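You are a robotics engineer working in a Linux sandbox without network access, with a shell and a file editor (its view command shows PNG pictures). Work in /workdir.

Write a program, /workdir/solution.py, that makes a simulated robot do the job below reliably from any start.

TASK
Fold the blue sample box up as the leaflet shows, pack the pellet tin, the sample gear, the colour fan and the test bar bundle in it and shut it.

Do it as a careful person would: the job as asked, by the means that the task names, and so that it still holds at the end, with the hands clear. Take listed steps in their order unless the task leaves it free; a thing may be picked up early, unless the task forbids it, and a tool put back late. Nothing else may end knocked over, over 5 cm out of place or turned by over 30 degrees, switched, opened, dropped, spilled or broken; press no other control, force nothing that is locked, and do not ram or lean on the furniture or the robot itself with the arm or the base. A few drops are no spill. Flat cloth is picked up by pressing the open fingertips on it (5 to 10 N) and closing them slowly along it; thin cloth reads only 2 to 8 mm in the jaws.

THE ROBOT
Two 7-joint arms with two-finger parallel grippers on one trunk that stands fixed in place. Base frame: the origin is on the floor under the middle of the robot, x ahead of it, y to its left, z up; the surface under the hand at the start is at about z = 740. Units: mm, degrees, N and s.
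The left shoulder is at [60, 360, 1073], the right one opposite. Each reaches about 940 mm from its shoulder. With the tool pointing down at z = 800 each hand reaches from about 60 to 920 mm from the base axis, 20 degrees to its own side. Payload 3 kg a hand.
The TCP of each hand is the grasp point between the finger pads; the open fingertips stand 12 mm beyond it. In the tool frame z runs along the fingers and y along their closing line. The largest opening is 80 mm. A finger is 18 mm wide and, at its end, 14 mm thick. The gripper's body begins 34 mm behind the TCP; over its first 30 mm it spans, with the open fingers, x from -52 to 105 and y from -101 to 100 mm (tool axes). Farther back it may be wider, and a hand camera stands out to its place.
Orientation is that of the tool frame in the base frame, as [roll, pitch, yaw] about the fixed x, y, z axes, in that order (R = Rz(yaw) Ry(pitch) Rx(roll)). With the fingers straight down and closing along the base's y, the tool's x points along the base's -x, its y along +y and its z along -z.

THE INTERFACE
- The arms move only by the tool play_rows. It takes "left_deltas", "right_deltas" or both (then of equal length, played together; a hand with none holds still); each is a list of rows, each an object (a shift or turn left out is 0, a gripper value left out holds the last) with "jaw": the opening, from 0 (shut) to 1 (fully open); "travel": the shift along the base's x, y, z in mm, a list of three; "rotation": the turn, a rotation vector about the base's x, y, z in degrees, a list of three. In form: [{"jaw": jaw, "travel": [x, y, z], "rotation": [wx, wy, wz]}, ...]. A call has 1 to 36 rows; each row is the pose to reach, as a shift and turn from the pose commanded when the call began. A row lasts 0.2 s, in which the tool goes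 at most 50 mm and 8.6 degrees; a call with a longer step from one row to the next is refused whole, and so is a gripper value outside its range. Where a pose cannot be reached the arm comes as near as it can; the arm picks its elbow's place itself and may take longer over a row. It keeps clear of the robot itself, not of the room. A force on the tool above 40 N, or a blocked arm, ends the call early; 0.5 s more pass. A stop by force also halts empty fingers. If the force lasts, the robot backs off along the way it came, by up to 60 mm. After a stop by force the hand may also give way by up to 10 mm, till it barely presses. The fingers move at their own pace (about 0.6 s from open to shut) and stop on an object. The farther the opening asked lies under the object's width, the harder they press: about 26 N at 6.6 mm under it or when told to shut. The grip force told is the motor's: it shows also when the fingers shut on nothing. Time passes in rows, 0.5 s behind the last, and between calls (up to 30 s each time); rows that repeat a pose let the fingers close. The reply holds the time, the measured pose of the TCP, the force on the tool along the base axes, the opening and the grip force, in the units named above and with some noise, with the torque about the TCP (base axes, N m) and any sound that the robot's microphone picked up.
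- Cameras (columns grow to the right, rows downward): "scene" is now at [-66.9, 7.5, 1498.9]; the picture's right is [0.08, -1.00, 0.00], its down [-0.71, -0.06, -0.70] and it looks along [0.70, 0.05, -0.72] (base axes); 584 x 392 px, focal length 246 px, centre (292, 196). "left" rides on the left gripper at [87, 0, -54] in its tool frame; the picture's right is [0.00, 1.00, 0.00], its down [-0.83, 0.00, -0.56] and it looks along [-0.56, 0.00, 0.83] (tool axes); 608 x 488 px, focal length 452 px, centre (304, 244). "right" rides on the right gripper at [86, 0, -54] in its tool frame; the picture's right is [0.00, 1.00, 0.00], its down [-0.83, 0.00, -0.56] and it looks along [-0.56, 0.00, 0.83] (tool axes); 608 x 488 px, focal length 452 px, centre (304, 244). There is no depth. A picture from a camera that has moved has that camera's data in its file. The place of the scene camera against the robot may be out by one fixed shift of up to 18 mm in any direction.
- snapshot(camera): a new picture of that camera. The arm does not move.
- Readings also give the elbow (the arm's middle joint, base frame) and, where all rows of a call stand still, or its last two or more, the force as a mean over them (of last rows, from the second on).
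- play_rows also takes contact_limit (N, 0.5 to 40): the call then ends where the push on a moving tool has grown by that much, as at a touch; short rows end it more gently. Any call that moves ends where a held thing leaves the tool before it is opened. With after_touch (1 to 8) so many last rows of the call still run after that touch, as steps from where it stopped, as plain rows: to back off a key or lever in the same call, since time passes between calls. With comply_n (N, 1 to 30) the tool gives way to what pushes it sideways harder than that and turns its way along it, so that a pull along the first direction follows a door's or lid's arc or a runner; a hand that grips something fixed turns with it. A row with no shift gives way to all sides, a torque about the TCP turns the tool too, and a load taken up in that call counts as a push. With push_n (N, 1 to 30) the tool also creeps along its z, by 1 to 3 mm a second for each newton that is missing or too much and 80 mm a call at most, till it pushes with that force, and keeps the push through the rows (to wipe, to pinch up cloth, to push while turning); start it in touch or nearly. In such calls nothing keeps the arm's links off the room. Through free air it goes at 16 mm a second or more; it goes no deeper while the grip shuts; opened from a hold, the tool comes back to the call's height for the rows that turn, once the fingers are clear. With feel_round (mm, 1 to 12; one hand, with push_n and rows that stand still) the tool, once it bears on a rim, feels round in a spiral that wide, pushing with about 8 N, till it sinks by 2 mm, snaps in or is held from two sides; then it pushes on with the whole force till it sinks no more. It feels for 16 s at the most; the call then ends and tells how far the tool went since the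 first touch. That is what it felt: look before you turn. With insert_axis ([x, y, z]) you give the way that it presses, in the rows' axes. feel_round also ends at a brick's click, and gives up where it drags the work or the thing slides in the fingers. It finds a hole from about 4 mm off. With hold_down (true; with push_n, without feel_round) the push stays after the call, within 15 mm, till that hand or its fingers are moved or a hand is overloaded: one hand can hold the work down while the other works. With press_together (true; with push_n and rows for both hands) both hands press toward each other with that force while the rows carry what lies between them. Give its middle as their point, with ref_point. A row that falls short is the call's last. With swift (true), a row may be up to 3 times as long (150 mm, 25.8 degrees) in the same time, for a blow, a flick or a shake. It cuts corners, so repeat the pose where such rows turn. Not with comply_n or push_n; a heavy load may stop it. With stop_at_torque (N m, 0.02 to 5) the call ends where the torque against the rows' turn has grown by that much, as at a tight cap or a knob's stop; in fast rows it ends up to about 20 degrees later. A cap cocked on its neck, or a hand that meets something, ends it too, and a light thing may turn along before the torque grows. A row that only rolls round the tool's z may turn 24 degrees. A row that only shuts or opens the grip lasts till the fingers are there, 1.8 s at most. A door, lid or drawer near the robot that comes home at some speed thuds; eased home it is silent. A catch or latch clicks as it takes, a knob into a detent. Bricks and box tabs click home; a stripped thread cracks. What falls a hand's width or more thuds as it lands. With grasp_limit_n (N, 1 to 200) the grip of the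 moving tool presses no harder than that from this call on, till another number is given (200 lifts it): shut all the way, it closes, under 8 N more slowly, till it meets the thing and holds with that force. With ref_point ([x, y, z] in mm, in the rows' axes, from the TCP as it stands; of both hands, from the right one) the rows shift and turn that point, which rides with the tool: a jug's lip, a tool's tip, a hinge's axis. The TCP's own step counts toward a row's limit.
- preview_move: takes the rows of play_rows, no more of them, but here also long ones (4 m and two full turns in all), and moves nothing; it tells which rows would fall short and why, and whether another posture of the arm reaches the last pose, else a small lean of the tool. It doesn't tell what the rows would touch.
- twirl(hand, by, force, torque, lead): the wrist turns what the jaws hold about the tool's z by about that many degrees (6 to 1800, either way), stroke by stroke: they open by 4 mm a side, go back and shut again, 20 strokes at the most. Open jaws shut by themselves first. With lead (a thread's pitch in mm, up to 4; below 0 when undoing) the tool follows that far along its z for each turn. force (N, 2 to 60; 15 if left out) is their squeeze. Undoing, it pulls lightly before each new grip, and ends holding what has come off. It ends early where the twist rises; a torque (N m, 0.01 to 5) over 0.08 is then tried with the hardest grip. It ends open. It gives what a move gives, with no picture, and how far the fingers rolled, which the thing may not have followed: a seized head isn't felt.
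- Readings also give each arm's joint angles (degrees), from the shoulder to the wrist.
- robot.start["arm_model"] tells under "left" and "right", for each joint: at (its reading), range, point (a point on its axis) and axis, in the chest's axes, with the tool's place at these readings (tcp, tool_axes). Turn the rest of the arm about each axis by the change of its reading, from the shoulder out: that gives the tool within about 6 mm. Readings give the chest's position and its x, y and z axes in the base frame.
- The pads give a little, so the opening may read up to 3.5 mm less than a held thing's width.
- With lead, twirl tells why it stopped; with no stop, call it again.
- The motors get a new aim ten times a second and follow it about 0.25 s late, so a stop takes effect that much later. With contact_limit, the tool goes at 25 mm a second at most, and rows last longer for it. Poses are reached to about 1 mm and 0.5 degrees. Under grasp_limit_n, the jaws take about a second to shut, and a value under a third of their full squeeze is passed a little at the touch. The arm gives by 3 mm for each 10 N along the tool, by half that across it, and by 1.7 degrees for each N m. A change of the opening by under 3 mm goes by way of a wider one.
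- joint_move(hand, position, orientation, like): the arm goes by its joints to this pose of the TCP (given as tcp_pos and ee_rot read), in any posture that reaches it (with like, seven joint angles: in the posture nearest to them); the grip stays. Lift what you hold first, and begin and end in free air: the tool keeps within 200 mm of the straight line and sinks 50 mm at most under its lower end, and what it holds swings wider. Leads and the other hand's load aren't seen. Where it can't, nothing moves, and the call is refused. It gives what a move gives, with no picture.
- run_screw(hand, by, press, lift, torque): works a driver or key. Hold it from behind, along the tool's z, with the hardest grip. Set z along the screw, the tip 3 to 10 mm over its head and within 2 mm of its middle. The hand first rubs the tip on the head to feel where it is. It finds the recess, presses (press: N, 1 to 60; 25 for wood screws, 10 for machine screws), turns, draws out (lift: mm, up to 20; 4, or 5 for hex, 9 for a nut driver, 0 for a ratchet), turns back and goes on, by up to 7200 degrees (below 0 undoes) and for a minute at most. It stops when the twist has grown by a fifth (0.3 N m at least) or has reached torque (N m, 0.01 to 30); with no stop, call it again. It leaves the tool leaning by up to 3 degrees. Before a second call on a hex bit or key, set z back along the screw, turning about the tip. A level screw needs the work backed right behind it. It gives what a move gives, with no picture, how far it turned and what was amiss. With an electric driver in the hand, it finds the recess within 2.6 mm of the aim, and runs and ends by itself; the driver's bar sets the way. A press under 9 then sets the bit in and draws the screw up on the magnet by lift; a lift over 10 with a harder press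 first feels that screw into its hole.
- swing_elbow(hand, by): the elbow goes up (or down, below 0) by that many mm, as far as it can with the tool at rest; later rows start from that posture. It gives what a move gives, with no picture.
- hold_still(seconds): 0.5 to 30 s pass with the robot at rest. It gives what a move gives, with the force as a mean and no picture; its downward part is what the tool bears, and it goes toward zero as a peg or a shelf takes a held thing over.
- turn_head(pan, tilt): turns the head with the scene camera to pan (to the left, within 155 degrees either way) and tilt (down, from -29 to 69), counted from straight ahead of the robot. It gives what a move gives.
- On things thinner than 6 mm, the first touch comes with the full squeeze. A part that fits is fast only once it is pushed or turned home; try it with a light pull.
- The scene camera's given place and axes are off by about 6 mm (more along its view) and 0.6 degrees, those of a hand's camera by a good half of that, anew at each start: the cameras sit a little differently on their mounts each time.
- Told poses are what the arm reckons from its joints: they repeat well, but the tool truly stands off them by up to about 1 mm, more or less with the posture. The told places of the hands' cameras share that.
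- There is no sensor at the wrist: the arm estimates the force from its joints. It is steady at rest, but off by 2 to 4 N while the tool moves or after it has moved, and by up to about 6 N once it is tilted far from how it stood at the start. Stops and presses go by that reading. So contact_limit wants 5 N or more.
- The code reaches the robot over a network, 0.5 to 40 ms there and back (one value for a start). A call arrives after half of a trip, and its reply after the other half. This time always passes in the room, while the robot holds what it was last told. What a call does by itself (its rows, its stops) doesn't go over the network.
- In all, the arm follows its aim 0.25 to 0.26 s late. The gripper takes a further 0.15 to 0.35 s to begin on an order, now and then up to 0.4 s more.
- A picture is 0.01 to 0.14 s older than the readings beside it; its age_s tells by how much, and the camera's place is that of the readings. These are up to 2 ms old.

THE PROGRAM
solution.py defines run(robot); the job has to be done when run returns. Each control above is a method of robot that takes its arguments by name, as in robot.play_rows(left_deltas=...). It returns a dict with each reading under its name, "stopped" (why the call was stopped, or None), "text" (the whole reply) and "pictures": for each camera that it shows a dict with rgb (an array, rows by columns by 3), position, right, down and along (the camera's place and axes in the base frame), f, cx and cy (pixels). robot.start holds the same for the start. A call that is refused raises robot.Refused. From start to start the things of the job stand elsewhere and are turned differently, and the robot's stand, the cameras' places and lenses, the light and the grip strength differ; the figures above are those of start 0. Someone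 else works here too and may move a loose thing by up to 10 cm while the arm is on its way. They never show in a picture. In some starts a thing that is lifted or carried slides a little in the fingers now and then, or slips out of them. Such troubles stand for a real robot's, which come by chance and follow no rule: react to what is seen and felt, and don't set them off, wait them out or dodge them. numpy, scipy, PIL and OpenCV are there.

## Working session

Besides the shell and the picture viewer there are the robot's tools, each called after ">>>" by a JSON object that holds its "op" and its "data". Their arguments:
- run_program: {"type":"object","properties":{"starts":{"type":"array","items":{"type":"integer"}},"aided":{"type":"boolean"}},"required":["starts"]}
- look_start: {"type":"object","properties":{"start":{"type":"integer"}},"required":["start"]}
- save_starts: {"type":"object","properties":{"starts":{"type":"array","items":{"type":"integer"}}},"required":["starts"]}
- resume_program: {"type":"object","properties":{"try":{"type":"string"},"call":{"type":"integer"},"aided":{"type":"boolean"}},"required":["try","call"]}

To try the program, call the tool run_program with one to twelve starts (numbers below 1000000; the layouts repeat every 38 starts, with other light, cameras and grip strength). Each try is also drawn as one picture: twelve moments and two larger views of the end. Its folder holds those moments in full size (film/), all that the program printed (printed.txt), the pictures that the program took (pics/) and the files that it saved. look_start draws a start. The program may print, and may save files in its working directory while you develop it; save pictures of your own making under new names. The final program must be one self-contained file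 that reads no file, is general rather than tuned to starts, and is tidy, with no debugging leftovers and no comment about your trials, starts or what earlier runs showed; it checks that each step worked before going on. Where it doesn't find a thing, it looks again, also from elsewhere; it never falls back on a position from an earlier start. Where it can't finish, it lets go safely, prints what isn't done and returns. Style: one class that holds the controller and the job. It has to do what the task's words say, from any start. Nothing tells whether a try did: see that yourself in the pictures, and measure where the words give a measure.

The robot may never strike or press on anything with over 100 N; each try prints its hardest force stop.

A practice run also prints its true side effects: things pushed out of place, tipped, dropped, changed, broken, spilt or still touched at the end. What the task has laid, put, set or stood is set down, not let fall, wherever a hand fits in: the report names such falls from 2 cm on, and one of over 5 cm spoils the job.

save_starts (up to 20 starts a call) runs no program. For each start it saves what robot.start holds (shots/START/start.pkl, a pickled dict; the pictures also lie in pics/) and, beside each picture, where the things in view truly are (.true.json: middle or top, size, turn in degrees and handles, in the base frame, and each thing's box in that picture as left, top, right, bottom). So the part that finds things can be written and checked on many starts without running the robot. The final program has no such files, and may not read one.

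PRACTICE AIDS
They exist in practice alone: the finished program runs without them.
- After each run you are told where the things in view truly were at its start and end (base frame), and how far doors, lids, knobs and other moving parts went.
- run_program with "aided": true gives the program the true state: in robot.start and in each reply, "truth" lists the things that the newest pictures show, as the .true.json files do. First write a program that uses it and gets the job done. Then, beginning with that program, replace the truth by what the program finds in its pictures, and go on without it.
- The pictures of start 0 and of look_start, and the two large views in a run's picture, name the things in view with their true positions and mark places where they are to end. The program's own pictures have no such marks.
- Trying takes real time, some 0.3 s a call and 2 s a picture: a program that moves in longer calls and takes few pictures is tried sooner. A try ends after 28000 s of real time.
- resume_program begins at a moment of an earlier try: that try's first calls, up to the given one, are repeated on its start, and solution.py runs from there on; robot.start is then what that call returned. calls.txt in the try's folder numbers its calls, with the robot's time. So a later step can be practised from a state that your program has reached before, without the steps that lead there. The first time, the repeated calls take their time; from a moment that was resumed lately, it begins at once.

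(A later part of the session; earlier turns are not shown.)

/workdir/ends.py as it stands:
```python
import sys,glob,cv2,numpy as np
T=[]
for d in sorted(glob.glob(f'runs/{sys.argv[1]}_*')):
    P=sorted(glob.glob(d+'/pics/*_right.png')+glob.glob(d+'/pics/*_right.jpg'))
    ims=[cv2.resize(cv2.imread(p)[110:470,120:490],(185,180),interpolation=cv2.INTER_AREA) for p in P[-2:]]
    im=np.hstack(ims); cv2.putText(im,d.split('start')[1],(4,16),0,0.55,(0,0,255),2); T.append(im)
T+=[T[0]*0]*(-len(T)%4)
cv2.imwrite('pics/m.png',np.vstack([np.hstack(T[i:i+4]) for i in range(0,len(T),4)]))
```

View /workdir/pics/m.png

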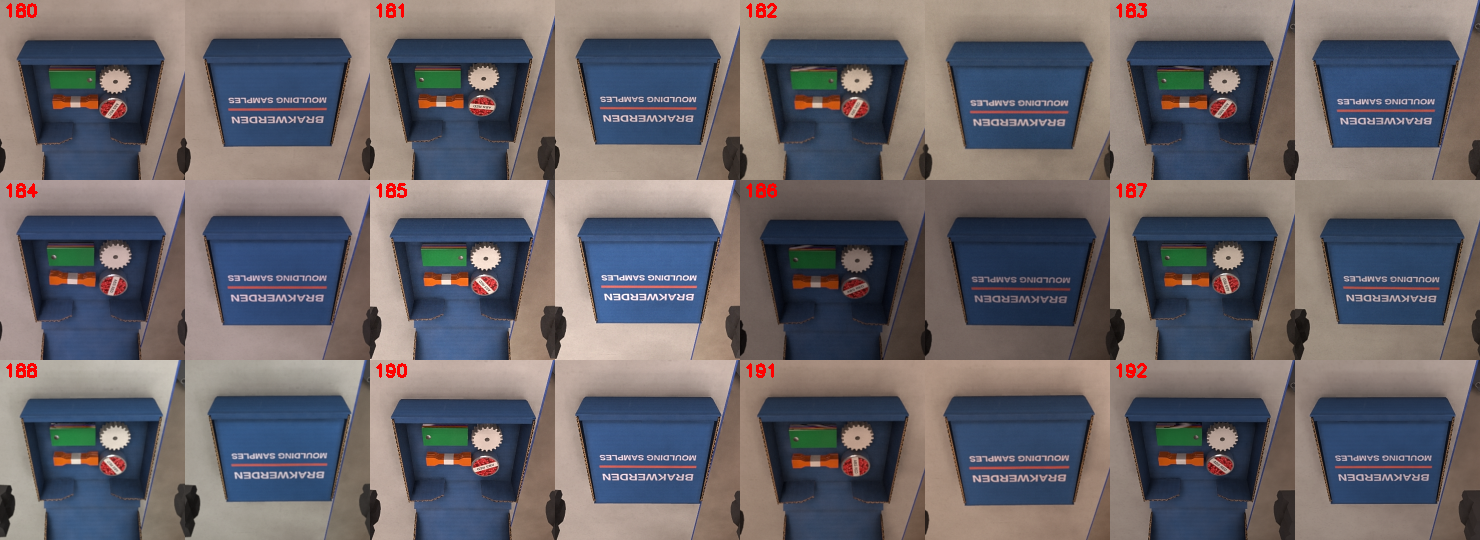

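>>> {"op": "run_program", "data": {"starts": [193,194,195,196,198,199,200,201,202,203,204,205]}}

```text
start 193: the program ran to its end; ended at 903 s after 413 calls; force stops 0; side effects: none; picture: runs/100_start193/film.png
truly, at the start (base frame, mm): blue sample box middle [680.0, -79.0, 741.0], turned 5.0 degrees; pellet tin middle [551.0, -295.0, 749.0], turned -156.0 degrees; blue sample box inside top [680.0, -77.0, 743.0], turned 5.0 degrees; sample gear middle [585.0, -383.0, 748.0], turned -81.0 degrees; colour fan middle [760.0, 391.0, 748.0], turned -156.0 degrees; test bar bundle middle [882.0, 208.0, 748.0], turned -41.0 degrees; blue sample box lid flap middle [652.0, 242.0, 741.0], turned to 0.0 degrees (shut 90.0, open 0.0); blue sample box lid middle [661.0, 140.0, 741.0], turned to 0.0 degrees (shut 90.0, open 0.0); blue sample box left lid wing middle [554.0, 134.0, 741.0], turned to 0.0 degrees (shut 90.0, open 0.0); blue sample box left front ear middle [573.0, -201.0, 741.0], turned to -0.0 degrees (shut 90.0, open 0.0); blue sample box right lid wing middle [767.0, 152.0, 741.0], turned to 0.0 degrees (shut 90.0, open 0.0); blue sample box back wall middle [670.0, 33.0, 741.0], turned to -0.0 degrees (shut 90.0, open 0.0); blue sample box left back ear middle [553.0, 22.0, 741.0], turned to 0.0 degrees (shut 90.0, open 0.0); blue sample box inner wall middle [695.0, -248.0, 741.0], turned to -0.0 degrees (shut 90.0, open 0.0); blue sample box wall top middle [692.0, -219.0, 741.0], turned to -0.0 degrees (shut 90.0, open 0.0); blue sample box front wall middle [690.0, -191.0, 741.0], turned to -0.0 degrees (shut 90.0, open 0.0)
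truly, at the end (base frame, mm): blue sample box middle [601.0, 10.0, 741.0], turned 3.0 degrees
truly, parts that move: blue sample box lid flap turns from 90 (shut) to 0 (open) degrees: 0 at the start, -0.2 to 103.8 on the way, 85.1 at the end; blue sample box lid turns from 90 (shut) to 0 (open) degrees: 0 at the start, -2.8 to 94.6 on the way, 94.6 at the end; blue sample box left lid wing turns from 90 (shut) to 0 (open) degrees: 0 at the start, -0.3 to 161.9 on the way, 96.3 at the end; blue sample box left front ear turns from 90 (shut) to 0 (open) degrees: -0 at the start, -52.2 to 155.2 on the way, 89.6 at the end; blue sample box right lid wing turns from 90 (shut) to 0 (open) degrees: 0 at the start, -0.1 to 160.6 on the way, 95.2 at the end; blue sample box back wall turns from 90 (shut) to 0 (open) degrees: -0 at the start, -0.5 to 90.6 on the way, 87.7 at the end; blue sample box left back ear turns from 90 (shut) to 0 (open) degrees: 0 at the start, -57.4 to 157.9 on the way, 89.5 at the end; blue sample box inner wall turns from 90 (shut) to 0 (open) degrees: -0 at the start, -0 to 107.9 on the way, 90.1 at the end
Interrupted: stopped in row 10 (right hand): the held thing left the tool; the commanded pose is now the measured one
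The box is folded, packed and shut.

start 194: the program ran to its end; ended at 905 s after 409 calls; force stops 0; side effects: none; picture: runs/100_start194/film.png
truly, at the start (base frame, mm): blue sample box middle [537.0, -134.0, 741.0], turned 4.0 degrees; pellet tin middle [824.0, -393.0, 749.0], turned 66.0 degrees; blue sample box inside top [537.0, -133.0, 743.0], turned 4.0 degrees; sample gear middle [562.0, -463.0, 748.0], turned 61.0 degrees; colour fan middle [523.0, 295.0, 748.0], turned -147.0 degrees; test bar bundle middle [815.0, 240.0, 748.0], turned -10.0 degrees; blue sample box inner wall middle [549.0, -304.0, 741.0], turned to -0.0 degrees (shut 90.0, open 0.0); blue sample box wall top middle [547.0, -275.0, 741.0], turned to -0.0 degrees (shut 90.0, open 0.0); blue sample box front wall middle [545.0, -246.0, 741.0], turned to -0.0 degrees (shut 90.0, open 0.0); blue sample box lid middle [522.0, 84.0, 741.0], turned to 0.0 degrees (shut 90.0, open 0.0); blue sample box left front ear middle [428.0, -255.0, 741.0], turned to -0.0 degrees (shut 90.0, open 0.0); blue sample box left lid wing middle [415.0, 80.0, 741.0], turned to 0.0 degrees (shut 90.0, open 0.0); blue sample box back wall middle [529.0, -22.0, 741.0], turned to -0.0 degrees (shut 90.0, open 0.0); blue sample box left back ear middle [413.0, -31.0, 741.0], turned to 0.0 degrees (shut 90.0, open 0.0); blue sample box lid flap middle [515.0, 186.0, 741.0], turned to 0.0 degrees (shut 90.0, open 0.0); blue sample box right front ear middle [662.0, -238.0, 741.0], turned to -0.0 degrees (shut 90.0, open 0.0)
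truly, at the end (base frame, mm): blue sample box middle [522.0, 6.0, 741.0], turned 2.0 degrees; blue sample box inside top [522.0, 8.0, 743.0], turned 2.0 degrees
truly, parts that move: blue sample box inner wall turns from 90 (shut) to 0 (open) degrees: -0 at the start, -0 to 111.3 on the way, 91.6 at the end; blue sample box wall top turns from 90 (shut) to 0 (open) degrees: -0 at the start, -0.1 to 99 on the way, 87.6 at the end; blue sample box front wall turns from 90 (shut) to 0 (open) degrees: -0 at the start, -0 to 90.5 on the way, 89.4 at the end; blue sample box lid turns from 90 (shut) to 0 (open) degrees: 0 at the start, -2.5 to 94.5 on the way, 94.5 at the end; blue sample box left front ear turns from 90 (shut) to 0 (open) degrees: -0 at the start, -53.1 to 156.8 on the way, 89.6 at the end; blue sample box left lid wing turns from 90 (shut) to 0 (open) degrees: 0 at the start, 0 to 163.5 on the way, 97.4 at the end; blue sample box back wall turns from 90 (shut) to 0 (open) degrees: -0 at the start, -1.1 to 90.6 on the way, 87.8 at the end; blue sample box left back ear turns from 90 (shut) to 0 (open) degrees: 0 at the start, -58.1 to 159.4 on the way, 90.3 at the end
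The box is folded, packed and shut.

start 195: the program ran to its end; ended at 940 s after 453 calls; force stops 0; side effects: none; picture: runs/100_start195/film.png
truly, at the start (base frame, mm): blue sample box middle [676.0, 49.0, 741.0], turned 12.0 degrees; pellet tin middle [772.0, -245.0, 749.0], turned -164.0 degrees; blue sample box inside top [675.0, 51.0, 743.0], turned 12.0 degrees; sample gear middle [666.0, -222.0, 748.0], turned 27.0 degrees; colour fan middle [768.0, 486.0, 748.0], turned 109.0 degrees; test bar bundle middle [836.0, 597.0, 748.0], turned 138.0 degrees; blue sample box left lid wing middle [525.0, 245.0, 741.0], turned to 0.0 degrees (shut 90.0, open 0.0); blue sample box lid middle [630.0, 264.0, 741.0], turned to 0.0 degrees (shut 90.0, open 0.0); blue sample box lid flap middle [609.0, 364.0, 741.0], turned to 0.0 degrees (shut 90.0, open 0.0); blue sample box left front ear middle [584.0, -85.0, 741.0], turned to -0.0 degrees (shut 90.0, open 0.0); blue sample box left back ear middle [538.0, 135.0, 741.0], turned to 0.0 degrees (shut 90.0, open 0.0); blue sample box back wall middle [652.0, 159.0, 741.0], turned to -0.0 degrees (shut 90.0, open 0.0); blue sample box left side middle [561.0, 25.0, 741.0], turned to 0.0 degrees (shut 90.0, open 0.0); blue sample box right lid wing middle [734.0, 289.0, 741.0], turned to 0.0 degrees (shut 90.0, open 0.0); blue sample box wall top middle [705.0, -89.0, 741.0], turned to -0.0 degrees (shut 90.0, open 0.0); blue sample box inner wall middle [711.0, -117.0, 741.0], turned to -0.0 degrees (shut 90.0, open 0.0)
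truly, at the end (base frame, mm): blue sample box middle [597.0, 13.0, 741.0], turned 1.0 degrees
truly, parts that move: blue sample box left lid wing turns from 90 (shut) to 0 (open) degrees: 0 at the start, -0.3 to 161.9 on the way, 96.1 at the end; blue sample box lid turns from 90 (shut) to 0 (open) degrees: 0 at the start, -2.5 to 94.6 on the way, 94.6 at the end; blue sample box lid flap turns from 90 (shut) to 0 (open) degrees: 0 at the start, -0.5 to 106.5 on the way, 85.1 at the end; blue sample box left front ear turns from 90 (shut) to 0 (open) degrees: -0 at the start, -52.6 to 156.5 on the way, 89.6 at the end; blue sample box left back ear turns from 90 (shut) to 0 (open) degrees: 0 at the start, -57.1 to 158.4 on the way, 89.5 at the end; blue sample box back wall turns from 90 (shut) to 0 (open) degrees: -0 at the start, -0.6 to 90.6 on the way, 87.7 at the end; blue sample box left side turns from 90 (shut) to 0 (open) degrees: 0 at the start, -0.4 to 154.2 on the way, 89.9 at the end; blue sample box right lid wing turns from 90 (shut) to 0 (open) degrees: 0 at the start, -0.1 to 161.7 on the way, 95.8 at the end
Interrupted: the sample gear wasn't where it had been seen
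Interrupted: stopped in row 28 (left hand): the held thing left the tool; the commanded pose is now the measured one
Interrupted: the colour fan wasn't where it had been seen
The box is folded, packed and shut.

start 196: the program ran to its end; ended at 866 s after 397 calls; force stops 0; side effects: none; picture: runs/100_start196/film.png
truly, at the start (base frame, mm): blue sample box middle [547.0, -63.0, 741.0], turned 3.0 degrees; pellet tin middle [521.0, -315.0, 749.0], turned 54.0 degrees; blue sample box inside top [547.0, -61.0, 743.0], turned 3.0 degrees; sample gear middle [773.0, -352.0, 748.0], turned 128.0 degrees; colour fan middle [566.0, 366.0, 748.0], turned -92.0 degrees; test bar bundle middle [706.0, 271.0, 748.0], turned -68.0 degrees; blue sample box lid flap middle [531.0, 259.0, 741.0], turned to 0.0 degrees (shut 90.0, open 0.0); blue sample box lid middle [536.0, 156.0, 741.0], turned to 0.0 degrees (shut 90.0, open 0.0); blue sample box right lid wing middle [643.0, 165.0, 741.0], turned to 0.0 degrees (shut 90.0, open 0.0); blue sample box left lid wing middle [429.0, 154.0, 741.0], turned to 0.0 degrees (shut 90.0, open 0.0); blue sample box back wall middle [541.0, 49.0, 741.0], turned to -0.0 degrees (shut 90.0, open 0.0); blue sample box inner wall middle [555.0, -232.0, 741.0], turned to -0.0 degrees (shut 90.0, open 0.0); blue sample box wall top middle [554.0, -204.0, 741.0], turned to -0.0 degrees (shut 90.0, open 0.0); blue sample box right front ear middle [669.0, -169.0, 741.0], turned to -0.0 degrees (shut 90.0, open 0.0); blue sample box front wall middle [553.0, -175.0, 741.0], turned to -0.0 degrees (shut 90.0, open 0.0); blue sample box right back ear middle [658.0, 55.0, 741.0], turned to 0.0 degrees (shut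 90.0, open 0.0)
truly, at the end (base frame, mm): blue sample box middle [554.0, 7.0, 741.0], turned 1.0 degrees
truly, parts that move: blue sample box lid flap turns from 90 (shut) to 0 (open) degrees: 0 at the start, -0.4 to 103.8 on the way, 85.2 at the end; blue sample box lid turns from 90 (shut) to 0 (open) degrees: 0 at the start, -2.5 to 94.6 on the way, 94.6 at the end; blue sample box right lid wing turns from 90 (shut) to 0 (open) degrees: 0 at the start, -0.1 to 162.8 on the way, 96.9 at the end; blue sample box left lid wing turns from 90 (shut) to 0 (open) degrees: 0 at the start, -0.2 to 161.3 on the way, 96 at the end; blue sample box back wall turns from 90 (shut) to 0 (open) degrees: -0 at the start, -1.2 to 90.6 on the way, 87.7 at the end; blue sample box inner wall turns from 90 (shut) to 0 (open) degrees: -0 at the start, -0 to 109.1 on the way, 91.3 at the end; blue sample box wall top turns from 90 (shut) to 0 (open) degrees: -0 at the start, -0.2 to 99.6 on the way, 87.9 at the end; blue sample box right front ear turns from 90 (shut) to 0 (open) degrees: -0 at the start, -55.1 to 157.8 on the way, 89.6 at the end
The box is folded, packed and shut.

start 198: the program ran to its end; ended at 895 s after 412 calls; force stops 0; side effects: none; picture: runs/100_start198/film.png
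truly, at the start (base frame, mm): blue sample box middle [711.0, -86.0, 741.0], turned 26.0 degrees; pellet tin middle [655.0, -440.0, 749.0], turned -33.0 degrees; blue sample box inside top [710.0, -84.0, 743.0], turned 26.0 degrees; sample gear middle [520.0, -111.0, 748.0], turned 172.0 degrees; colour fan middle [563.0, 302.0, 748.0], turned 101.0 degrees; test bar bundle middle [704.0, 340.0, 748.0], turned -67.0 degrees; blue sample box left side middle [605.0, -137.0, 741.0], turned to 0.0 degrees (shut 90.0, open 0.0); blue sample box left front ear middle [655.0, -238.0, 741.0], turned to -0.0 degrees (shut 90.0, open 0.0); blue sample box left back ear middle [557.0, -36.0, 741.0], turned to 0.0 degrees (shut 90.0, open 0.0); blue sample box lid flap middle [570.0, 204.0, 741.0], turned to 0.0 degrees (shut 90.0, open 0.0); blue sample box front wall middle [760.0, -187.0, 741.0], turned to -0.0 degrees (shut 90.0, open 0.0); blue sample box right lid wing middle [709.0, 161.0, 741.0], turned to 0.0 degrees (shut 90.0, open 0.0); blue sample box wall top middle [772.0, -213.0, 741.0], turned to -0.0 degrees (shut 90.0, open 0.0); blue sample box inner wall middle [785.0, -238.0, 741.0], turned to 0.0 degrees (shut 90.0, open 0.0); blue sample box lid middle [615.0, 112.0, 741.0], turned to 0.0 degrees (shut 90.0, open 0.0); blue sample box back wall middle [662.0, 15.0, 741.0], turned to -0.0 degrees (shut 90.0, open 0.0)
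truly, at the end (base frame, mm): blue sample box middle [597.0, 5.0, 741.0], turned 5.0 degrees
truly, parts that move: blue sample box left side turns from 90 (shut) to 0 (open) degrees: 0 at the start, -0.3 to 155 on the way, 89.6 at the end; blue sample box left front ear turns from 90 (shut) to 0 (open) degrees: -0 at the start, -53.9 to 157.3 on the way, 89.6 at the end; blue sample box left back ear turns from 90 (shut) to 0 (open) degrees: 0 at the start, -59.6 to 159.1 on the way, 89.5 at the end; blue sample box lid flap turns from 90 (shut) to 0 (open) degrees: 0 at the start, -0.5 to 103.5 on the way, 85.2 at the end; blue sample box front wall turns from 90 (shut) to 0 (open) degrees: -0 at the start, -0 to 90.5 on the way, 89.4 at the end; blue sample box right lid wing turns from 90 (shut) to 0 (open) degrees: 0 at the start, 0 to 160.4 on the way, 95.3 at the end; blue sample box wall top turns from 90 (shut) to 0 (open) degrees: -0 at the start, -0.1 to 99.5 on the way, 88.7 at the end; blue sample box inner wall turns from 90 (shut) to 0 (open) degrees: 0 at the start, 0 to 109.5 on the way, 90.6 at the end
The box is folded, packed and shut.

start 199: the program ran to its end; ended at 880 s after 407 calls; force stops 0; side effects: none; picture: runs/100_start199/film.png
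truly, at the start (base frame, mm): blue sample box middle [683.0, -86.0, 741.0], turned 24.0 degrees; pellet tin middle [716.0, -361.0, 749.0], turned -139.0 degrees; blue sample box inside top [683.0, -84.0, 743.0], turned 24.0 degrees; sample gear middle [567.0, -322.0, 748.0], turned -53.0 degrees; colour fan middle [649.0, 307.0, 748.0], turned 152.0 degrees; test bar bundle middle [795.0, 356.0, 748.0], turned -128.0 degrees; blue sample box left front ear middle [623.0, -236.0, 741.0], turned to -0.0 degrees (shut 90.0, open 0.0); blue sample box left side middle [576.0, -134.0, 741.0], turned to -0.0 degrees (shut 90.0, open 0.0); blue sample box front wall middle [729.0, -188.0, 741.0], turned to -0.0 degrees (shut 90.0, open 0.0); blue sample box wall top middle [741.0, -215.0, 741.0], turned to -0.0 degrees (shut 90.0, open 0.0); blue sample box lid flap middle [552.0, 208.0, 741.0], turned to 0.0 degrees (shut 90.0, open 0.0); blue sample box inner wall middle [753.0, -241.0, 741.0], turned to 0.0 degrees (shut 90.0, open 0.0); blue sample box lid middle [594.0, 114.0, 741.0], turned to 0.0 degrees (shut 90.0, open 0.0); blue sample box left lid wing middle [495.0, 73.0, 741.0], turned to 0.0 degrees (shut 90.0, open 0.0); blue sample box left back ear middle [531.0, -32.0, 741.0], turned to 0.0 degrees (shut 90.0, open 0.0); blue sample box right lid wing middle [690.0, 161.0, 741.0], turned to 0.0 degrees (shut 90.0, open 0.0)
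truly, at the end (base frame, mm): 
truly, parts that move: blue sample box left front ear turns from 90 (shut) to 0 (open) degrees: -0 at the start, -52.7 to 156.4 on the way, 89.6 at the end; blue sample box left side turns from 90 (shut) to 0 (open) degrees: -0 at the start, -0.3 to 154.2 on the way, 89.7 at the end; blue sample box front wall turns from 90 (shut) to 0 (open) degrees: -0 at the start, -0 to 90.5 on the way, 89.4 at the end; blue sample box wall top turns from 90 (shut) to 0 (open) degrees: -0 at the start, -0.1 to 99 on the way, 87.8 at the end; blue sample box lid flap turns from 90 (shut) to 0 (open) degrees: 0 at the start, -0.8 to 103.7 on the way, 85.1 at the end; blue sample box inner wall turns from 90 (shut) to 0 (open) degrees: 0 at the start, 0 to 110.1 on the way, 91.4 at the end; blue sample box lid turns from 90 (shut) to 0 (open) degrees: 0 at the start, -2.5 to 94.6 on the way, 94.6 at the end; blue sample box left lid wing turns from 90 (shut) to 0 (open) degrees: 0 at the start, -1.1 to 162.6 on the way, 96.6 at the end
The box is folded, packed and shut.

start 200: the program ran to its end; ended at 982 s after 454 calls; force stops 0; side effects: none; picture: runs/100_start200/film.png
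truly, at the start (base frame, mm): blue sample box middle [583.0, 99.0, 741.0], turned -14.0 degrees; pellet tin middle [485.0, -324.0, 749.0], turned 6.0 degrees; blue sample box inside top [583.0, 100.0, 743.0], turned -14.0 degrees; sample gear middle [624.0, -179.0, 748.0], turned -3.0 degrees; colour fan middle [647.0, 529.0, 748.0], turned 80.0 degrees; test bar bundle middle [457.0, 423.0, 748.0], turned 100.0 degrees; blue sample box left lid wing middle [534.0, 341.0, 741.0], turned to 0.0 degrees (shut 90.0, open 0.0); blue sample box lid middle [637.0, 311.0, 741.0], turned to 0.0 degrees (shut 90.0, open 0.0); blue sample box left back ear middle [497.0, 236.0, 741.0], turned to 0.0 degrees (shut 90.0, open 0.0); blue sample box back wall middle [610.0, 208.0, 741.0], turned to -0.0 degrees (shut 90.0, open 0.0); blue sample box lid flap middle [662.0, 411.0, 741.0], turned to 0.0 degrees (shut 90.0, open 0.0); blue sample box right lid wing middle [741.0, 288.0, 741.0], turned to 0.0 degrees (shut 90.0, open 0.0); blue sample box left front ear middle [442.0, 18.0, 741.0], turned to -0.0 degrees (shut 90.0, open 0.0); blue sample box right back ear middle [724.0, 178.0, 741.0], turned to 0.0 degrees (shut 90.0, open 0.0); blue sample box left side middle [469.0, 127.0, 741.0], turned to 0.0 degrees (shut 90.0, open 0.0); blue sample box inner wall middle [541.0, -66.0, 741.0], turned to -0.0 degrees (shut 90.0, open 0.0)
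truly, at the end (base frame, mm): blue sample box middle [506.0, 7.0, 741.0], turned 1.0 degrees; blue sample box inside top [506.0, 8.0, 743.0], turned 1.0 degrees
truly, parts that move: blue sample box left lid wing turns from 90 (shut) to 0 (open) degrees: 0 at the start, 0 to 162.6 on the way, 96.6 at the end; blue sample box lid turns from 90 (shut) to 0 (open) degrees: 0 at the start, -2.5 to 94.6 on the way, 94.6 at the end; blue sample box left back ear turns from 90 (shut) to 0 (open) degrees: 0 at the start, -57.3 to 159.6 on the way, 89.6 at the end; blue sample box back wall turns from 90 (shut) to 0 (open) degrees: -0 at the start, -0.7 to 90.6 on the way, 87.7 at the end; blue sample box lid flap turns from 90 (shut) to 0 (open) degrees: 0 at the start, -0.5 to 104.6 on the way, 85.1 at the end; blue sample box right lid wing turns from 90 (shut) to 0 (open) degrees: 0 at the start, -0.1 to 161.6 on the way, 96.1 at the end; blue sample box left front ear turns from 90 (shut) to 0 (open) degrees: -0 at the start, -52.6 to 155.6 on the way, 89.6 at the end; blue sample box right back ear turns from 90 (shut) to 0 (open) degrees: 0 at the start, -54.4 to 159.5 on the way, 89.5 at the end
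Interrupted: stopped in row 13 (right hand): the held thing left the tool; the commanded pose is now the measured one
Interrupted: stopped in row 8 (right hand): the held thing left the tool; the commanded pose is now the measured one
Interrupted: stopped in row 16 (left hand): the held thing left the tool; the commanded pose is now the measured one
The box is folded, packed and shut.

start 201: the program ran to its end; ended at 866 s after 389 calls; force stops 0; side effects: none; picture: runs/100_start201/film.png
truly, at the start (base frame, mm): blue sample box middle [584.0, 9.0, 741.0], turned 31.0 degrees; pellet tin middle [445.0, -248.0, 749.0], turned 164.0 degrees; blue sample box inside top [583.0, 10.0, 743.0], turned 31.0 degrees; sample gear middle [767.0, -270.0, 748.0], turned 157.0 degrees; colour fan middle [509.0, 440.0, 748.0], turned -145.0 degrees; test bar bundle middle [769.0, 454.0, 748.0], turned -90.0 degrees; blue sample box right lid wing middle [562.0, 255.0, 741.0], turned to 0.0 degrees (shut 90.0, open 0.0); blue sample box lid flap middle [419.0, 285.0, 741.0], turned to 0.0 degrees (shut 90.0, open 0.0); blue sample box left front ear middle [541.0, -148.0, 741.0], turned to -0.0 degrees (shut 90.0, open 0.0); blue sample box lid middle [472.0, 197.0, 741.0], turned to 0.0 degrees (shut 90.0, open 0.0); blue sample box left side middle [483.0, -51.0, 741.0], turned to -0.0 degrees (shut 90.0, open 0.0); blue sample box front wall middle [641.0, -88.0, 741.0], turned to -0.0 degrees (shut 90.0, open 0.0); blue sample box wall top middle [656.0, -112.0, 741.0], turned to -0.0 degrees (shut 90.0, open 0.0); blue sample box inner wall middle [671.0, -137.0, 741.0], turned to 0.0 degrees (shut 90.0, open 0.0); blue sample box right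 back ear middle [627.0, 165.0, 741.0], turned to 0.0 degrees (shut 90.0, open 0.0); blue sample box back wall middle [527.0, 105.0, 741.0], turned to 0.0 degrees (shut 90.0, open 0.0)
truly, at the end (base frame, mm): blue sample box middle [562.0, 12.0, 741.0], turned 3.0 degrees
truly, parts that move: blue sample box right lid wing turns from 90 (shut) to 0 (open) degrees: 0 at the start, 0 to 162.1 on the way, 96.4 at the end; blue sample box lid flap turns from 90 (shut) to 0 (open) degrees: 0 at the start, -0.6 to 105.7 on the way, 85.1 at the end; blue sample box left front ear turns from 90 (shut) to 0 (open) degrees: -0 at the start, -52.2 to 155.7 on the way, 89.6 at the end; blue sample box lid turns from 90 (shut) to 0 (open) degrees: 0 at the start, -2.5 to 94.6 on the way, 94.6 at the end; blue sample box left side turns from 90 (shut) to 0 (open) degrees: -0 at the start, -0 to 154.6 on the way, 89.7 at the end; blue sample box front wall turns from 90 (shut) to 0 (open) degrees: -0 at the start, -0 to 90.5 on the way, 89.4 at the end; blue sample box wall top turns from 90 (shut) to 0 (open) degrees: -0 at the start, -0.1 to 101 on the way, 88.5 at the end; blue sample box inner wall turns from 90 (shut) to 0 (open) degrees: 0 at the start, 0 to 109.5 on the way, 90.7 at the end
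The box is folded, packed and shut.

start 202: the program ran to its end; ended at 903 s after 413 calls; force stops 0; side effects: none; picture: runs/100_start202/film.png
truly, at the start (base frame, mm): blue sample box middle [558.0, 20.0, 741.0], turned 7.0 degrees; pellet tin middle [603.0, -330.0, 749.0], turned -19.0 degrees; blue sample box inside top [558.0, 22.0, 743.0], turned 7.0 degrees; sample gear middle [857.0, -205.0, 748.0], turned -154.0 degrees; colour fan middle [733.0, 462.0, 748.0], turned 65.0 degrees; test bar bundle middle [495.0, 426.0, 748.0], turned -66.0 degrees; blue sample box lid flap middle [519.0, 340.0, 741.0], turned to 0.0 degrees (shut 90.0, open 0.0); blue sample box lid middle [532.0, 238.0, 741.0], turned to 0.0 degrees (shut 90.0, open 0.0); blue sample box left lid wing middle [425.0, 229.0, 741.0], turned to 0.0 degrees (shut 90.0, open 0.0); blue sample box right lid wing middle [637.0, 254.0, 741.0], turned to 0.0 degrees (shut 90.0, open 0.0); blue sample box back wall middle [545.0, 132.0, 741.0], turned to -0.0 degrees (shut 90.0, open 0.0); blue sample box left back ear middle [429.0, 117.0, 741.0], turned to 0.0 degrees (shut 90.0, open 0.0); blue sample box inner wall middle [579.0, -148.0, 741.0], turned to -0.0 degrees (shut 90.0, open 0.0); blue sample box wall top middle [575.0, -120.0, 741.0], turned to -0.0 degrees (shut 90.0, open 0.0); blue sample box right back ear middle [661.0, 146.0, 741.0], turned to 0.0 degrees (shut 90.0, open 0.0); blue sample box front wall middle [572.0, -91.0, 741.0], turned to -0.0 degrees (shut 90.0, open 0.0)
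truly, at the end (base frame, mm): blue sample box middle [557.0, 13.0, 741.0], turned 0.0 degrees
truly, parts that move: blue sample box lid flap turns from 90 (shut) to 0 (open) degrees: 0 at the start, 0 to 103.8 on the way, 85.1 at the end; blue sample box lid turns from 90 (shut) to 0 (open) degrees: 0 at the start, -2.5 to 94.6 on the way, 94.6 at the end; blue sample box left lid wing turns from 90 (shut) to 0 (open) degrees: 0 at the start, -0.1 to 161.5 on the way, 95.6 at the end; blue sample box right lid wing turns from 90 (shut) to 0 (open) degrees: 0 at the start, 0 to 161.6 on the way, 96 at the end; blue sample box back wall turns from 90 (shut) to 0 (open) degrees: -0 at the start, -1.2 to 90.6 on the way, 87.7 at the end; blue sample box left back ear turns from 90 (shut) to 0 (open) degrees: 0 at the start, -57.8 to 159.8 on the way, 89.5 at the end; blue sample box inner wall turns from 90 (shut) to 0 (open) degrees: -0 at the start, -2.7 to 110.3 on the way, 90.9 at the end; blue sample box wall top turns from 90 (shut) to 0 (open) degrees: -0 at the start, -0.1 to 97.8 on the way, 88.3 at the end
The box is folded, packed and shut.

start 203: the program ran to its end; ended at 898 s after 398 calls; force stops 0; side effects: none; picture: runs/100_start203/film.png
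truly, at the start (base frame, mm): blue sample box middle [609.0, 19.0, 741.0], turned 31.0 degrees; pellet tin middle [525.0, -381.0, 749.0], turned -41.0 degrees; blue sample box inside top [608.0, 20.0, 743.0], turned 31.0 degrees; sample gear middle [740.0, -362.0, 748.0], turned 49.0 degrees; colour fan middle [589.0, 464.0, 748.0], turned -166.0 degrees; test bar bundle middle [612.0, 362.0, 748.0], turned -153.0 degrees; blue sample box lid middle [497.0, 207.0, 741.0], turned to 0.0 degrees (shut 90.0, open 0.0); blue sample box lid flap middle [444.0, 295.0, 741.0], turned to 0.0 degrees (shut 90.0, open 0.0); blue sample box right lid wing middle [587.0, 265.0, 741.0], turned to 0.0 degrees (shut 90.0, open 0.0); blue sample box back wall middle [551.0, 115.0, 741.0], turned to -0.0 degrees (shut 90.0, open 0.0); blue sample box left lid wing middle [403.0, 156.0, 741.0], turned to 0.0 degrees (shut 90.0, open 0.0); blue sample box left front ear middle [565.0, -138.0, 741.0], turned to -0.0 degrees (shut 90.0, open 0.0); blue sample box right back ear middle [652.0, 175.0, 741.0], turned to 0.0 degrees (shut 90.0, open 0.0); blue sample box left back ear middle [451.0, 55.0, 741.0], turned to 0.0 degrees (shut 90.0, open 0.0); blue sample box left side middle [508.0, -41.0, 741.0], turned to 0.0 degrees (shut 90.0, open 0.0); blue sample box wall top middle [681.0, -103.0, 741.0], turned to -0.0 degrees (shut 90.0, open 0.0)
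truly, at the end (base frame, mm): blue sample box middle [560.0, 14.0, 741.0], turned 2.0 degrees
truly, parts that move: blue sample box lid turns from 90 (shut) to 0 (open) degrees: 0 at the start, -2.5 to 94.2 on the way, 94.2 at the end; blue sample box lid flap turns from 90 (shut) to 0 (open) degrees: 0 at the start, -0.6 to 104.1 on the way, 85.6 at the end; blue sample box right lid wing turns from 90 (shut) to 0 (open) degrees: 0 at the start, 0 to 160.9 on the way, 95.7 at the end; blue sample box back wall turns from 90 (shut) to 0 (open) degrees: -0 at the start, -0.2 to 90.6 on the way, 87.9 at the end; blue sample box left lid wing turns from 90 (shut) to 0 (open) degrees: 0 at the start, -0.3 to 160.9 on the way, 95.8 at the end; blue sample box left front ear turns from 90 (shut) to 0 (open) degrees: -0 at the start, -52.4 to 156.1 on the way, 89.6 at the end; blue sample box right back ear turns from 90 (shut) to 0 (open) degrees: 0 at the start, -50.6 to 159.6 on the way, 91.7 at the end; blue sample box left back ear turns from 90 (shut) to 0 (open) degrees: 0 at the start, -57.6 to 158.1 on the way, 91.9 at the end
The box is folded, packed and shut.

start 204: the program ran to its end; ended at 900 s after 408 calls; force stops 0; side effects: none; picture: runs/100_start204/film.png
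truly, at the start (base frame, mm): blue sample box middle [561.0, 29.0, 741.0], turned 16.0 degrees; pellet tin middle [517.0, -250.0, 749.0], turned -165.0 degrees; blue sample box inside top [561.0, 31.0, 743.0], turned 16.0 degrees; sample gear middle [679.0, -344.0, 748.0], turned 34.0 degrees; colour fan middle [806.0, 263.0, 748.0], turned 31.0 degrees; test bar bundle middle [708.0, 330.0, 748.0], turned 22.0 degrees; blue sample box inner wall middle [608.0, -134.0, 741.0], turned to 0.0 degrees (shut 90.0, open 0.0); blue sample box left front ear middle [480.0, -112.0, 741.0], turned to -0.0 degrees (shut 90.0, open 0.0); blue sample box right lid wing middle [602.0, 273.0, 741.0], turned to 0.0 degrees (shut 90.0, open 0.0); blue sample box wall top middle [600.0, -107.0, 741.0], turned to -0.0 degrees (shut 90.0, open 0.0); blue sample box lid middle [500.0, 240.0, 741.0], turned to 0.0 degrees (shut 90.0, open 0.0); blue sample box front wall middle [592.0, -79.0, 741.0], turned to -0.0 degrees (shut 90.0, open 0.0); blue sample box right back ear middle [642.0, 169.0, 741.0], turned to 0.0 degrees (shut 90.0, open 0.0); blue sample box lid flap middle [472.0, 338.0, 741.0], turned to 0.0 degrees (shut 90.0, open 0.0); blue sample box back wall middle [530.0, 137.0, 741.0], turned to -0.0 degrees (shut 90.0, open 0.0); blue sample box left lid wing middle [397.0, 213.0, 741.0], turned to 0.0 degrees (shut 90.0, open 0.0)
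truly, at the end (base frame, mm): blue sample box middle [556.0, 9.0, 741.0], turned 0.0 degrees
truly, parts that move: blue sample box inner wall turns from 90 (shut) to 0 (open) degrees: 0 at the start, -2.5 to 111.4 on the way, 91.2 at the end; blue sample box left front ear turns from 90 (shut) to 0 (open) degrees: -0 at the start, -52.8 to 158 on the way, 89.6 at the end; blue sample box right lid wing turns from 90 (shut) to 0 (open) degrees: 0 at the start, 0 to 162.5 on the way, 96.6 at the end; blue sample box wall top turns from 90 (shut) to 0 (open) degrees: -0 at the start, -0.1 to 97.7 on the way, 88 at the end; blue sample box lid turns from 90 (shut) to 0 (open) degrees: 0 at the start, -2.5 to 94.6 on the way, 94.6 at the end; blue sample box front wall turns from 90 (shut) to 0 (open) degrees: -0 at the start, -0.1 to 90.8 on the way, 89.4 at the end; blue sample box right back ear turns from 90 (shut) to 0 (open) degrees: 0 at the start, -54.6 to 157.8 on the way, 89.5 at the end; blue sample box lid flap turns from 90 (shut) to 0 (open) degrees: 0 at the start, -0.2 to 103.3 on the way, 85.1 at the end
The box is folded, packed and shut.

start 205: the program ran to its end; ended at 888 s after 394 calls; force stops 0; side effects: none; picture: runs/100_start205/film.png
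truly, at the start (base frame, mm): blue sample box middle [615.0, 31.0, 741.0], turned 10.0 degrees; pellet tin middle [620.0, -359.0, 749.0], turned -129.0 degrees; blue sample box inside top [615.0, 33.0, 743.0], turned 10.0 degrees; sample gear middle [423.0, -176.0, 748.0], turned 40.0 degrees; colour fan middle [458.0, 485.0, 748.0], turned 161.0 degrees; test bar bundle middle [678.0, 521.0, 748.0], turned 92.0 degrees; blue sample box left front ear middle [519.0, -99.0, 741.0], turned to -0.0 degrees (shut 90.0, open 0.0); blue sample box inner wall middle [644.0, -136.0, 741.0], turned to -0.0 degrees (shut 90.0, open 0.0); blue sample box wall top middle [639.0, -108.0, 741.0], turned to -0.0 degrees (shut 90.0, open 0.0); blue sample box front wall middle [634.0, -80.0, 741.0], turned to -0.0 degrees (shut 90.0, open 0.0); blue sample box lid flap middle [562.0, 348.0, 741.0], turned to 0.0 degrees (shut 90.0, open 0.0); blue sample box left side middle [500.0, 12.0, 741.0], turned to 0.0 degrees (shut 90.0, open 0.0); blue sample box lid middle [579.0, 247.0, 741.0], turned to 0.0 degrees (shut 90.0, open 0.0); blue sample box right front ear middle [750.0, -60.0, 741.0], turned to -0.0 degrees (shut 90.0, open 0.0); blue sample box right lid wing middle [684.0, 268.0, 741.0], turned to 0.0 degrees (shut 90.0, open 0.0); blue sample box left lid wing middle [473.0, 233.0, 741.0], turned to 0.0 degrees (shut 90.0, open 0.0)
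truly, at the end (base frame, mm): blue sample box inside top [547.0, 10.0, 743.0], turned 1.0 degrees
truly, parts that move: blue sample box left front ear turns from 90 (shut) to 0 (open) degrees: -0 at the start, -52.6 to 156.6 on the way, 89.6 at the end; blue sample box inner wall turns from 90 (shut) to 0 (open) degrees: -0 at the start, -0 to 109.7 on the way, 91.1 at the end; blue sample box wall top turns from 90 (shut) to 0 (open) degrees: -0 at the start, -0.1 to 99.2 on the way, 88.1 at the end; blue sample box front wall turns from 90 (shut) to 0 (open) degrees: -0 at the start, -0 to 90.5 on the way, 89.4 at the end; blue sample box lid flap turns from 90 (shut) to 0 (open) degrees: 0 at the start, -0.2 to 103.6 on the way, 85.2 at the end; blue sample box left side turns from 90 (shut) to 0 (open) degrees: 0 at the start, 0 to 154.2 on the way, 89.7 at the end; blue sample box lid turns from 90 (shut) to 0 (open) degrees: 0 at the start, -2.5 to 94.6 on the way, 94.6 at the end; blue sample box right front ear turns from 90 (shut) to 0 (open) degrees: -0 at the start, -55.1 to 155.9 on the way, 89.6 at the end
The box is folded, packed and shut.
```

```bash
cd /workdir && python ends.py 100 && cmp solution.py final.py && cmp solution.py runs/100_start205/solution.py && echo same; grep -H Interrupted runs/098_*/printed.txt runs/099_*/printed.txt runs/100_*/printed.txt | cut -c1-140; grep -l "folded, packed and shut" runs/098_*/printed.txt runs/099_*/printed.txt runs/100_*/printed.txt | wc -l; grep -il thud runs/098_*/calls.txt runs/099_*/calls.txt runs/100_*/calls.txt
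```

```text
same
runs/098_start176/printed.txt:Interrupted: stopped in row 19 (left hand): the held thing left the tool; the commanded pose is now the measur
runs/098_start179/printed.txt:Interrupted: the test bar bundle wasn't where it had been seen
runs/098_start227/printed.txt:Interrupted: the pellet tin wasn't where it had been seen
runs/099_start182/printed.txt:Interrupted: stopped in row 21 (left hand): the held thing left the tool; the commanded pose is now the measur
runs/099_start183/printed.txt:Interrupted: the colour fan wasn't where it had been seen
runs/100_start193/printed.txt:Interrupted: stopped in row 10 (right hand): the held thing left the tool; the commanded pose is now the measu
runs/100_start195/printed.txt:Interrupted: the sample gear wasn't where it had been seen
runs/100_start195/printed.txt:Interrupted: stopped in row 28 (left hand): the held thing left the tool; the commanded pose is now the measur
runs/100_start195/printed.txt:Interrupted: the colour fan wasn't where it had been seen
runs/100_start200/printed.txt:Interrupted: stopped in row 13 (right hand): the held thing left the tool; the commanded pose is now the measu
runs/100_start200/printed.txt:Interrupted: stopped in row 8 (right hand): the held thing left the tool; the commanded pose is now the measur
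runs/100_start200/printed.txt:Interrupted: stopped in row 16 (left hand): the held thing left the tool; the commanded pose is now the measur
36
```

View /workdir/pics/m.png

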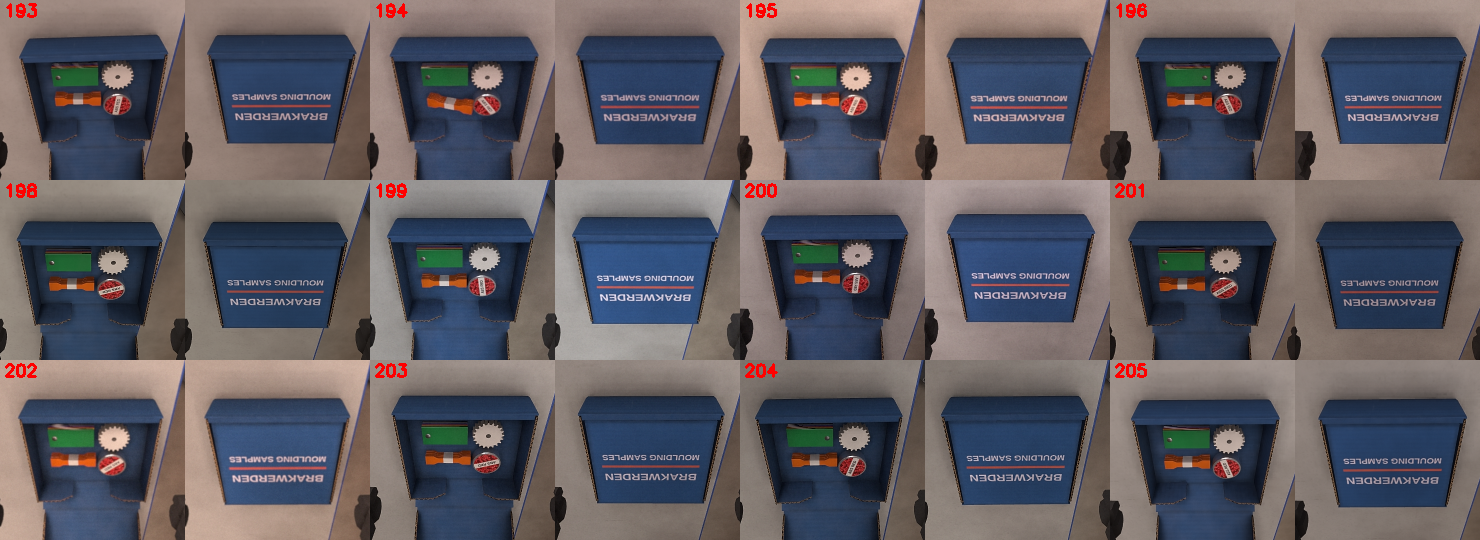

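>>> {"op": "run_program", "data": {"starts": [206,209]}}

```text
start 206: the program ran to its end; ended at 1013 s after 469 calls; force stops 0; side effects: none; picture: runs/101_start206/film.png
truly, at the start (base frame, mm): blue sample box middle [503.0, 162.0, 741.0], turned -6.0 degrees; pellet tin middle [438.0, -263.0, 749.0], turned -120.0 degrees; blue sample box inside top [503.0, 164.0, 743.0], turned -6.0 degrees; sample gear middle [527.0, -122.0, 748.0], turned -50.0 degrees; colour fan middle [693.0, 517.0, 748.0], turned 134.0 degrees; test bar bundle middle [574.0, 603.0, 748.0], turned -99.0 degrees; blue sample box right front ear middle [607.0, 37.0, 741.0], turned to -0.0 degrees (shut 90.0, open 0.0); blue sample box lid middle [527.0, 380.0, 741.0], turned to 0.0 degrees (shut 90.0, open 0.0); blue sample box left lid wing middle [422.0, 395.0, 741.0], turned to 0.0 degrees (shut 90.0, open 0.0); blue sample box back wall middle [515.0, 274.0, 741.0], turned to -0.0 degrees (shut 90.0, open 0.0); blue sample box inner wall middle [484.0, -6.0, 741.0], turned to -0.0 degrees (shut 90.0, open 0.0); blue sample box wall top middle [487.0, 22.0, 741.0], turned to -0.0 degrees (shut 90.0, open 0.0); blue sample box right side middle [619.0, 149.0, 741.0], turned to 0.0 degrees (shut 90.0, open 0.0); blue sample box front wall middle [490.0, 50.0, 741.0], turned to -0.0 degrees (shut 90.0, open 0.0); blue sample box left back ear middle [399.0, 286.0, 741.0], turned to 0.0 degrees (shut 90.0, open 0.0); blue sample box lid flap middle [539.0, 482.0, 741.0], turned to 0.0 degrees (shut 90.0, open 0.0)
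truly, at the end (base frame, mm): blue sample box middle [478.0, 16.0, 741.0], turned 3.0 degrees
truly, parts that move: blue sample box right front ear turns from 90 (shut) to 0 (open) degrees: -0 at the start, -55 to 155.6 on the way, 89.6 at the end; blue sample box lid turns from 90 (shut) to 0 (open) degrees: 0 at the start, -2.5 to 94.6 on the way, 94.6 at the end; blue sample box left lid wing turns from 90 (shut) to 0 (open) degrees: 0 at the start, 0 to 162.3 on the way, 96.4 at the end; blue sample box back wall turns from 90 (shut) to 0 (open) degrees: -0 at the start, -0.8 to 90.6 on the way, 87.7 at the end; blue sample box inner wall turns from 90 (shut) to 0 (open) degrees: -0 at the start, -2.5 to 114.4 on the way, 91.9 at the end; blue sample box wall top turns from 90 (shut) to 0 (open) degrees: -0 at the start, -0.1 to 96.9 on the way, 87.3 at the end; blue sample box right side turns from 90 (shut) to 0 (open) degrees: 0 at the start, 0 to 153.6 on the way, 90.1 at the end; blue sample box front wall turns from 90 (shut) to 0 (open) degrees: -0 at the start, -0.1 to 91 on the way, 89.4 at the end
Interrupted: stopped in row 21 (left hand): the held thing left the tool; the commanded pose is now the measured one
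Interrupted: stopped in row 7 (left hand): the held thing left the tool; the commanded pose is now the measured one
The box is folded, packed and shut.

start 209: the program ran to its end; ended at 921 s after 419 calls; force stops 0; side effects: none; picture: runs/101_start209/film.png
truly, at the start (base frame, mm): blue sample box middle [498.0, -16.0, 741.0], turned 29.0 degrees; pellet tin middle [466.0, -301.0, 749.0], turned 75.0 degrees; blue sample box inside top [497.0, -14.0, 743.0], turned 29.0 degrees; sample gear middle [525.0, -431.0, 748.0], turned 174.0 degrees; colour fan middle [499.0, 355.0, 748.0], turned -42.0 degrees; test bar bundle middle [637.0, 305.0, 748.0], turned 119.0 degrees; blue sample box right back ear middle [546.0, 138.0, 741.0], turned to 0.0 degrees (shut 90.0, open 0.0); blue sample box right lid wing middle [484.0, 231.0, 741.0], turned to 0.0 degrees (shut 90.0, open 0.0); blue sample box right side middle [600.0, 41.0, 741.0], turned to 0.0 degrees (shut 90.0, open 0.0); blue sample box lid middle [392.0, 176.0, 741.0], turned to 0.0 degrees (shut 90.0, open 0.0); blue sample box back wall middle [443.0, 82.0, 741.0], turned to -0.0 degrees (shut 90.0, open 0.0); blue sample box inner wall middle [580.0, -164.0, 741.0], turned to 0.0 degrees (shut 90.0, open 0.0); blue sample box wall top middle [566.0, -139.0, 741.0], turned to -0.0 degrees (shut 90.0, open 0.0); blue sample box front wall middle [552.0, -114.0, 741.0], turned to -0.0 degrees (shut 90.0, open 0.0); blue sample box left front ear middle [450.0, -171.0, 741.0], turned to -0.0 degrees (shut 90.0, open 0.0); blue sample box lid flap middle [342.0, 266.0, 741.0], turned to 0.0 degrees (shut 90.0, open 0.0)
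truly, at the end (base frame, mm): blue sample box middle [447.0, 7.0, 741.0], turned 4.0 degrees
truly, parts that move: blue sample box right back ear turns from 90 (shut) to 0 (open) degrees: 0 at the start, -54 to 158.9 on the way, 89.5 at the end; blue sample box right lid wing turns from 90 (shut) to 0 (open) degrees: 0 at the start, 0 to 162.9 on the way, 96.7 at the end; blue sample box right side turns from 90 (shut) to 0 (open) degrees: 0 at the start, 0 to 154 on the way, 90.2 at the end; blue sample box lid turns from 90 (shut) to 0 (open) degrees: 0 at the start, -2.5 to 94.6 on the way, 94.6 at the end; blue sample box back wall turns from 90 (shut) to 0 (open) degrees: -0 at the start, -1.6 to 90.6 on the way, 87.7 at the end; blue sample box inner wall turns from 90 (shut) to 0 (open) degrees: 0 at the start, -1.6 to 109.8 on the way, 90.8 at the end; blue sample box wall top turns from 90 (shut) to 0 (open) degrees: -0 at the start, -0.2 to 96.9 on the way, 88.4 at the end; blue sample box front wall turns from 90 (shut) to 0 (open) degrees: -0 at the start, -0 to 90.8 on the way, 89.4 at the end
The box is folded, packed and shut.
```

```bash
cd /workdir && python ends.py 101 && cmp solution.py runs/101_start209/solution.py && echo same; P="runs/098_*/printed.txt runs/099_*/printed.txt runs/100_*/printed.txt runs/101_*/printed.txt"; echo slips $(cat $P | grep -c "left the tool") in $(grep -l "left the tool" $P | wc -l); echo moved $(cat $P | grep -c "wasn't where") in $(grep -l "wasn't where" $P | wc -l); grep -nE "open\(|truth|pickle|imwrite" solution.py
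```

```text
same
slips 9 in 6
moved 5 in 4
```

View /workdir/pics/m.png

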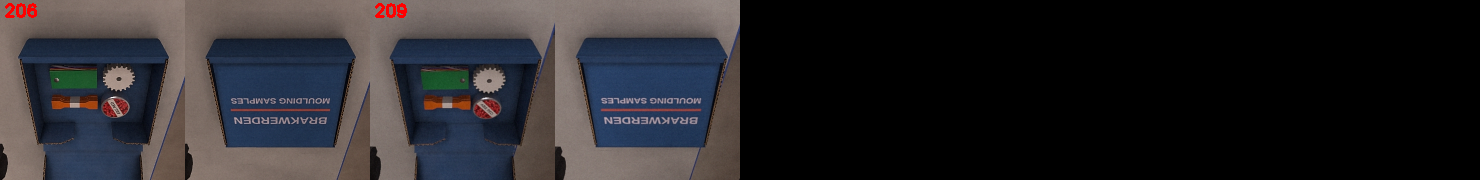

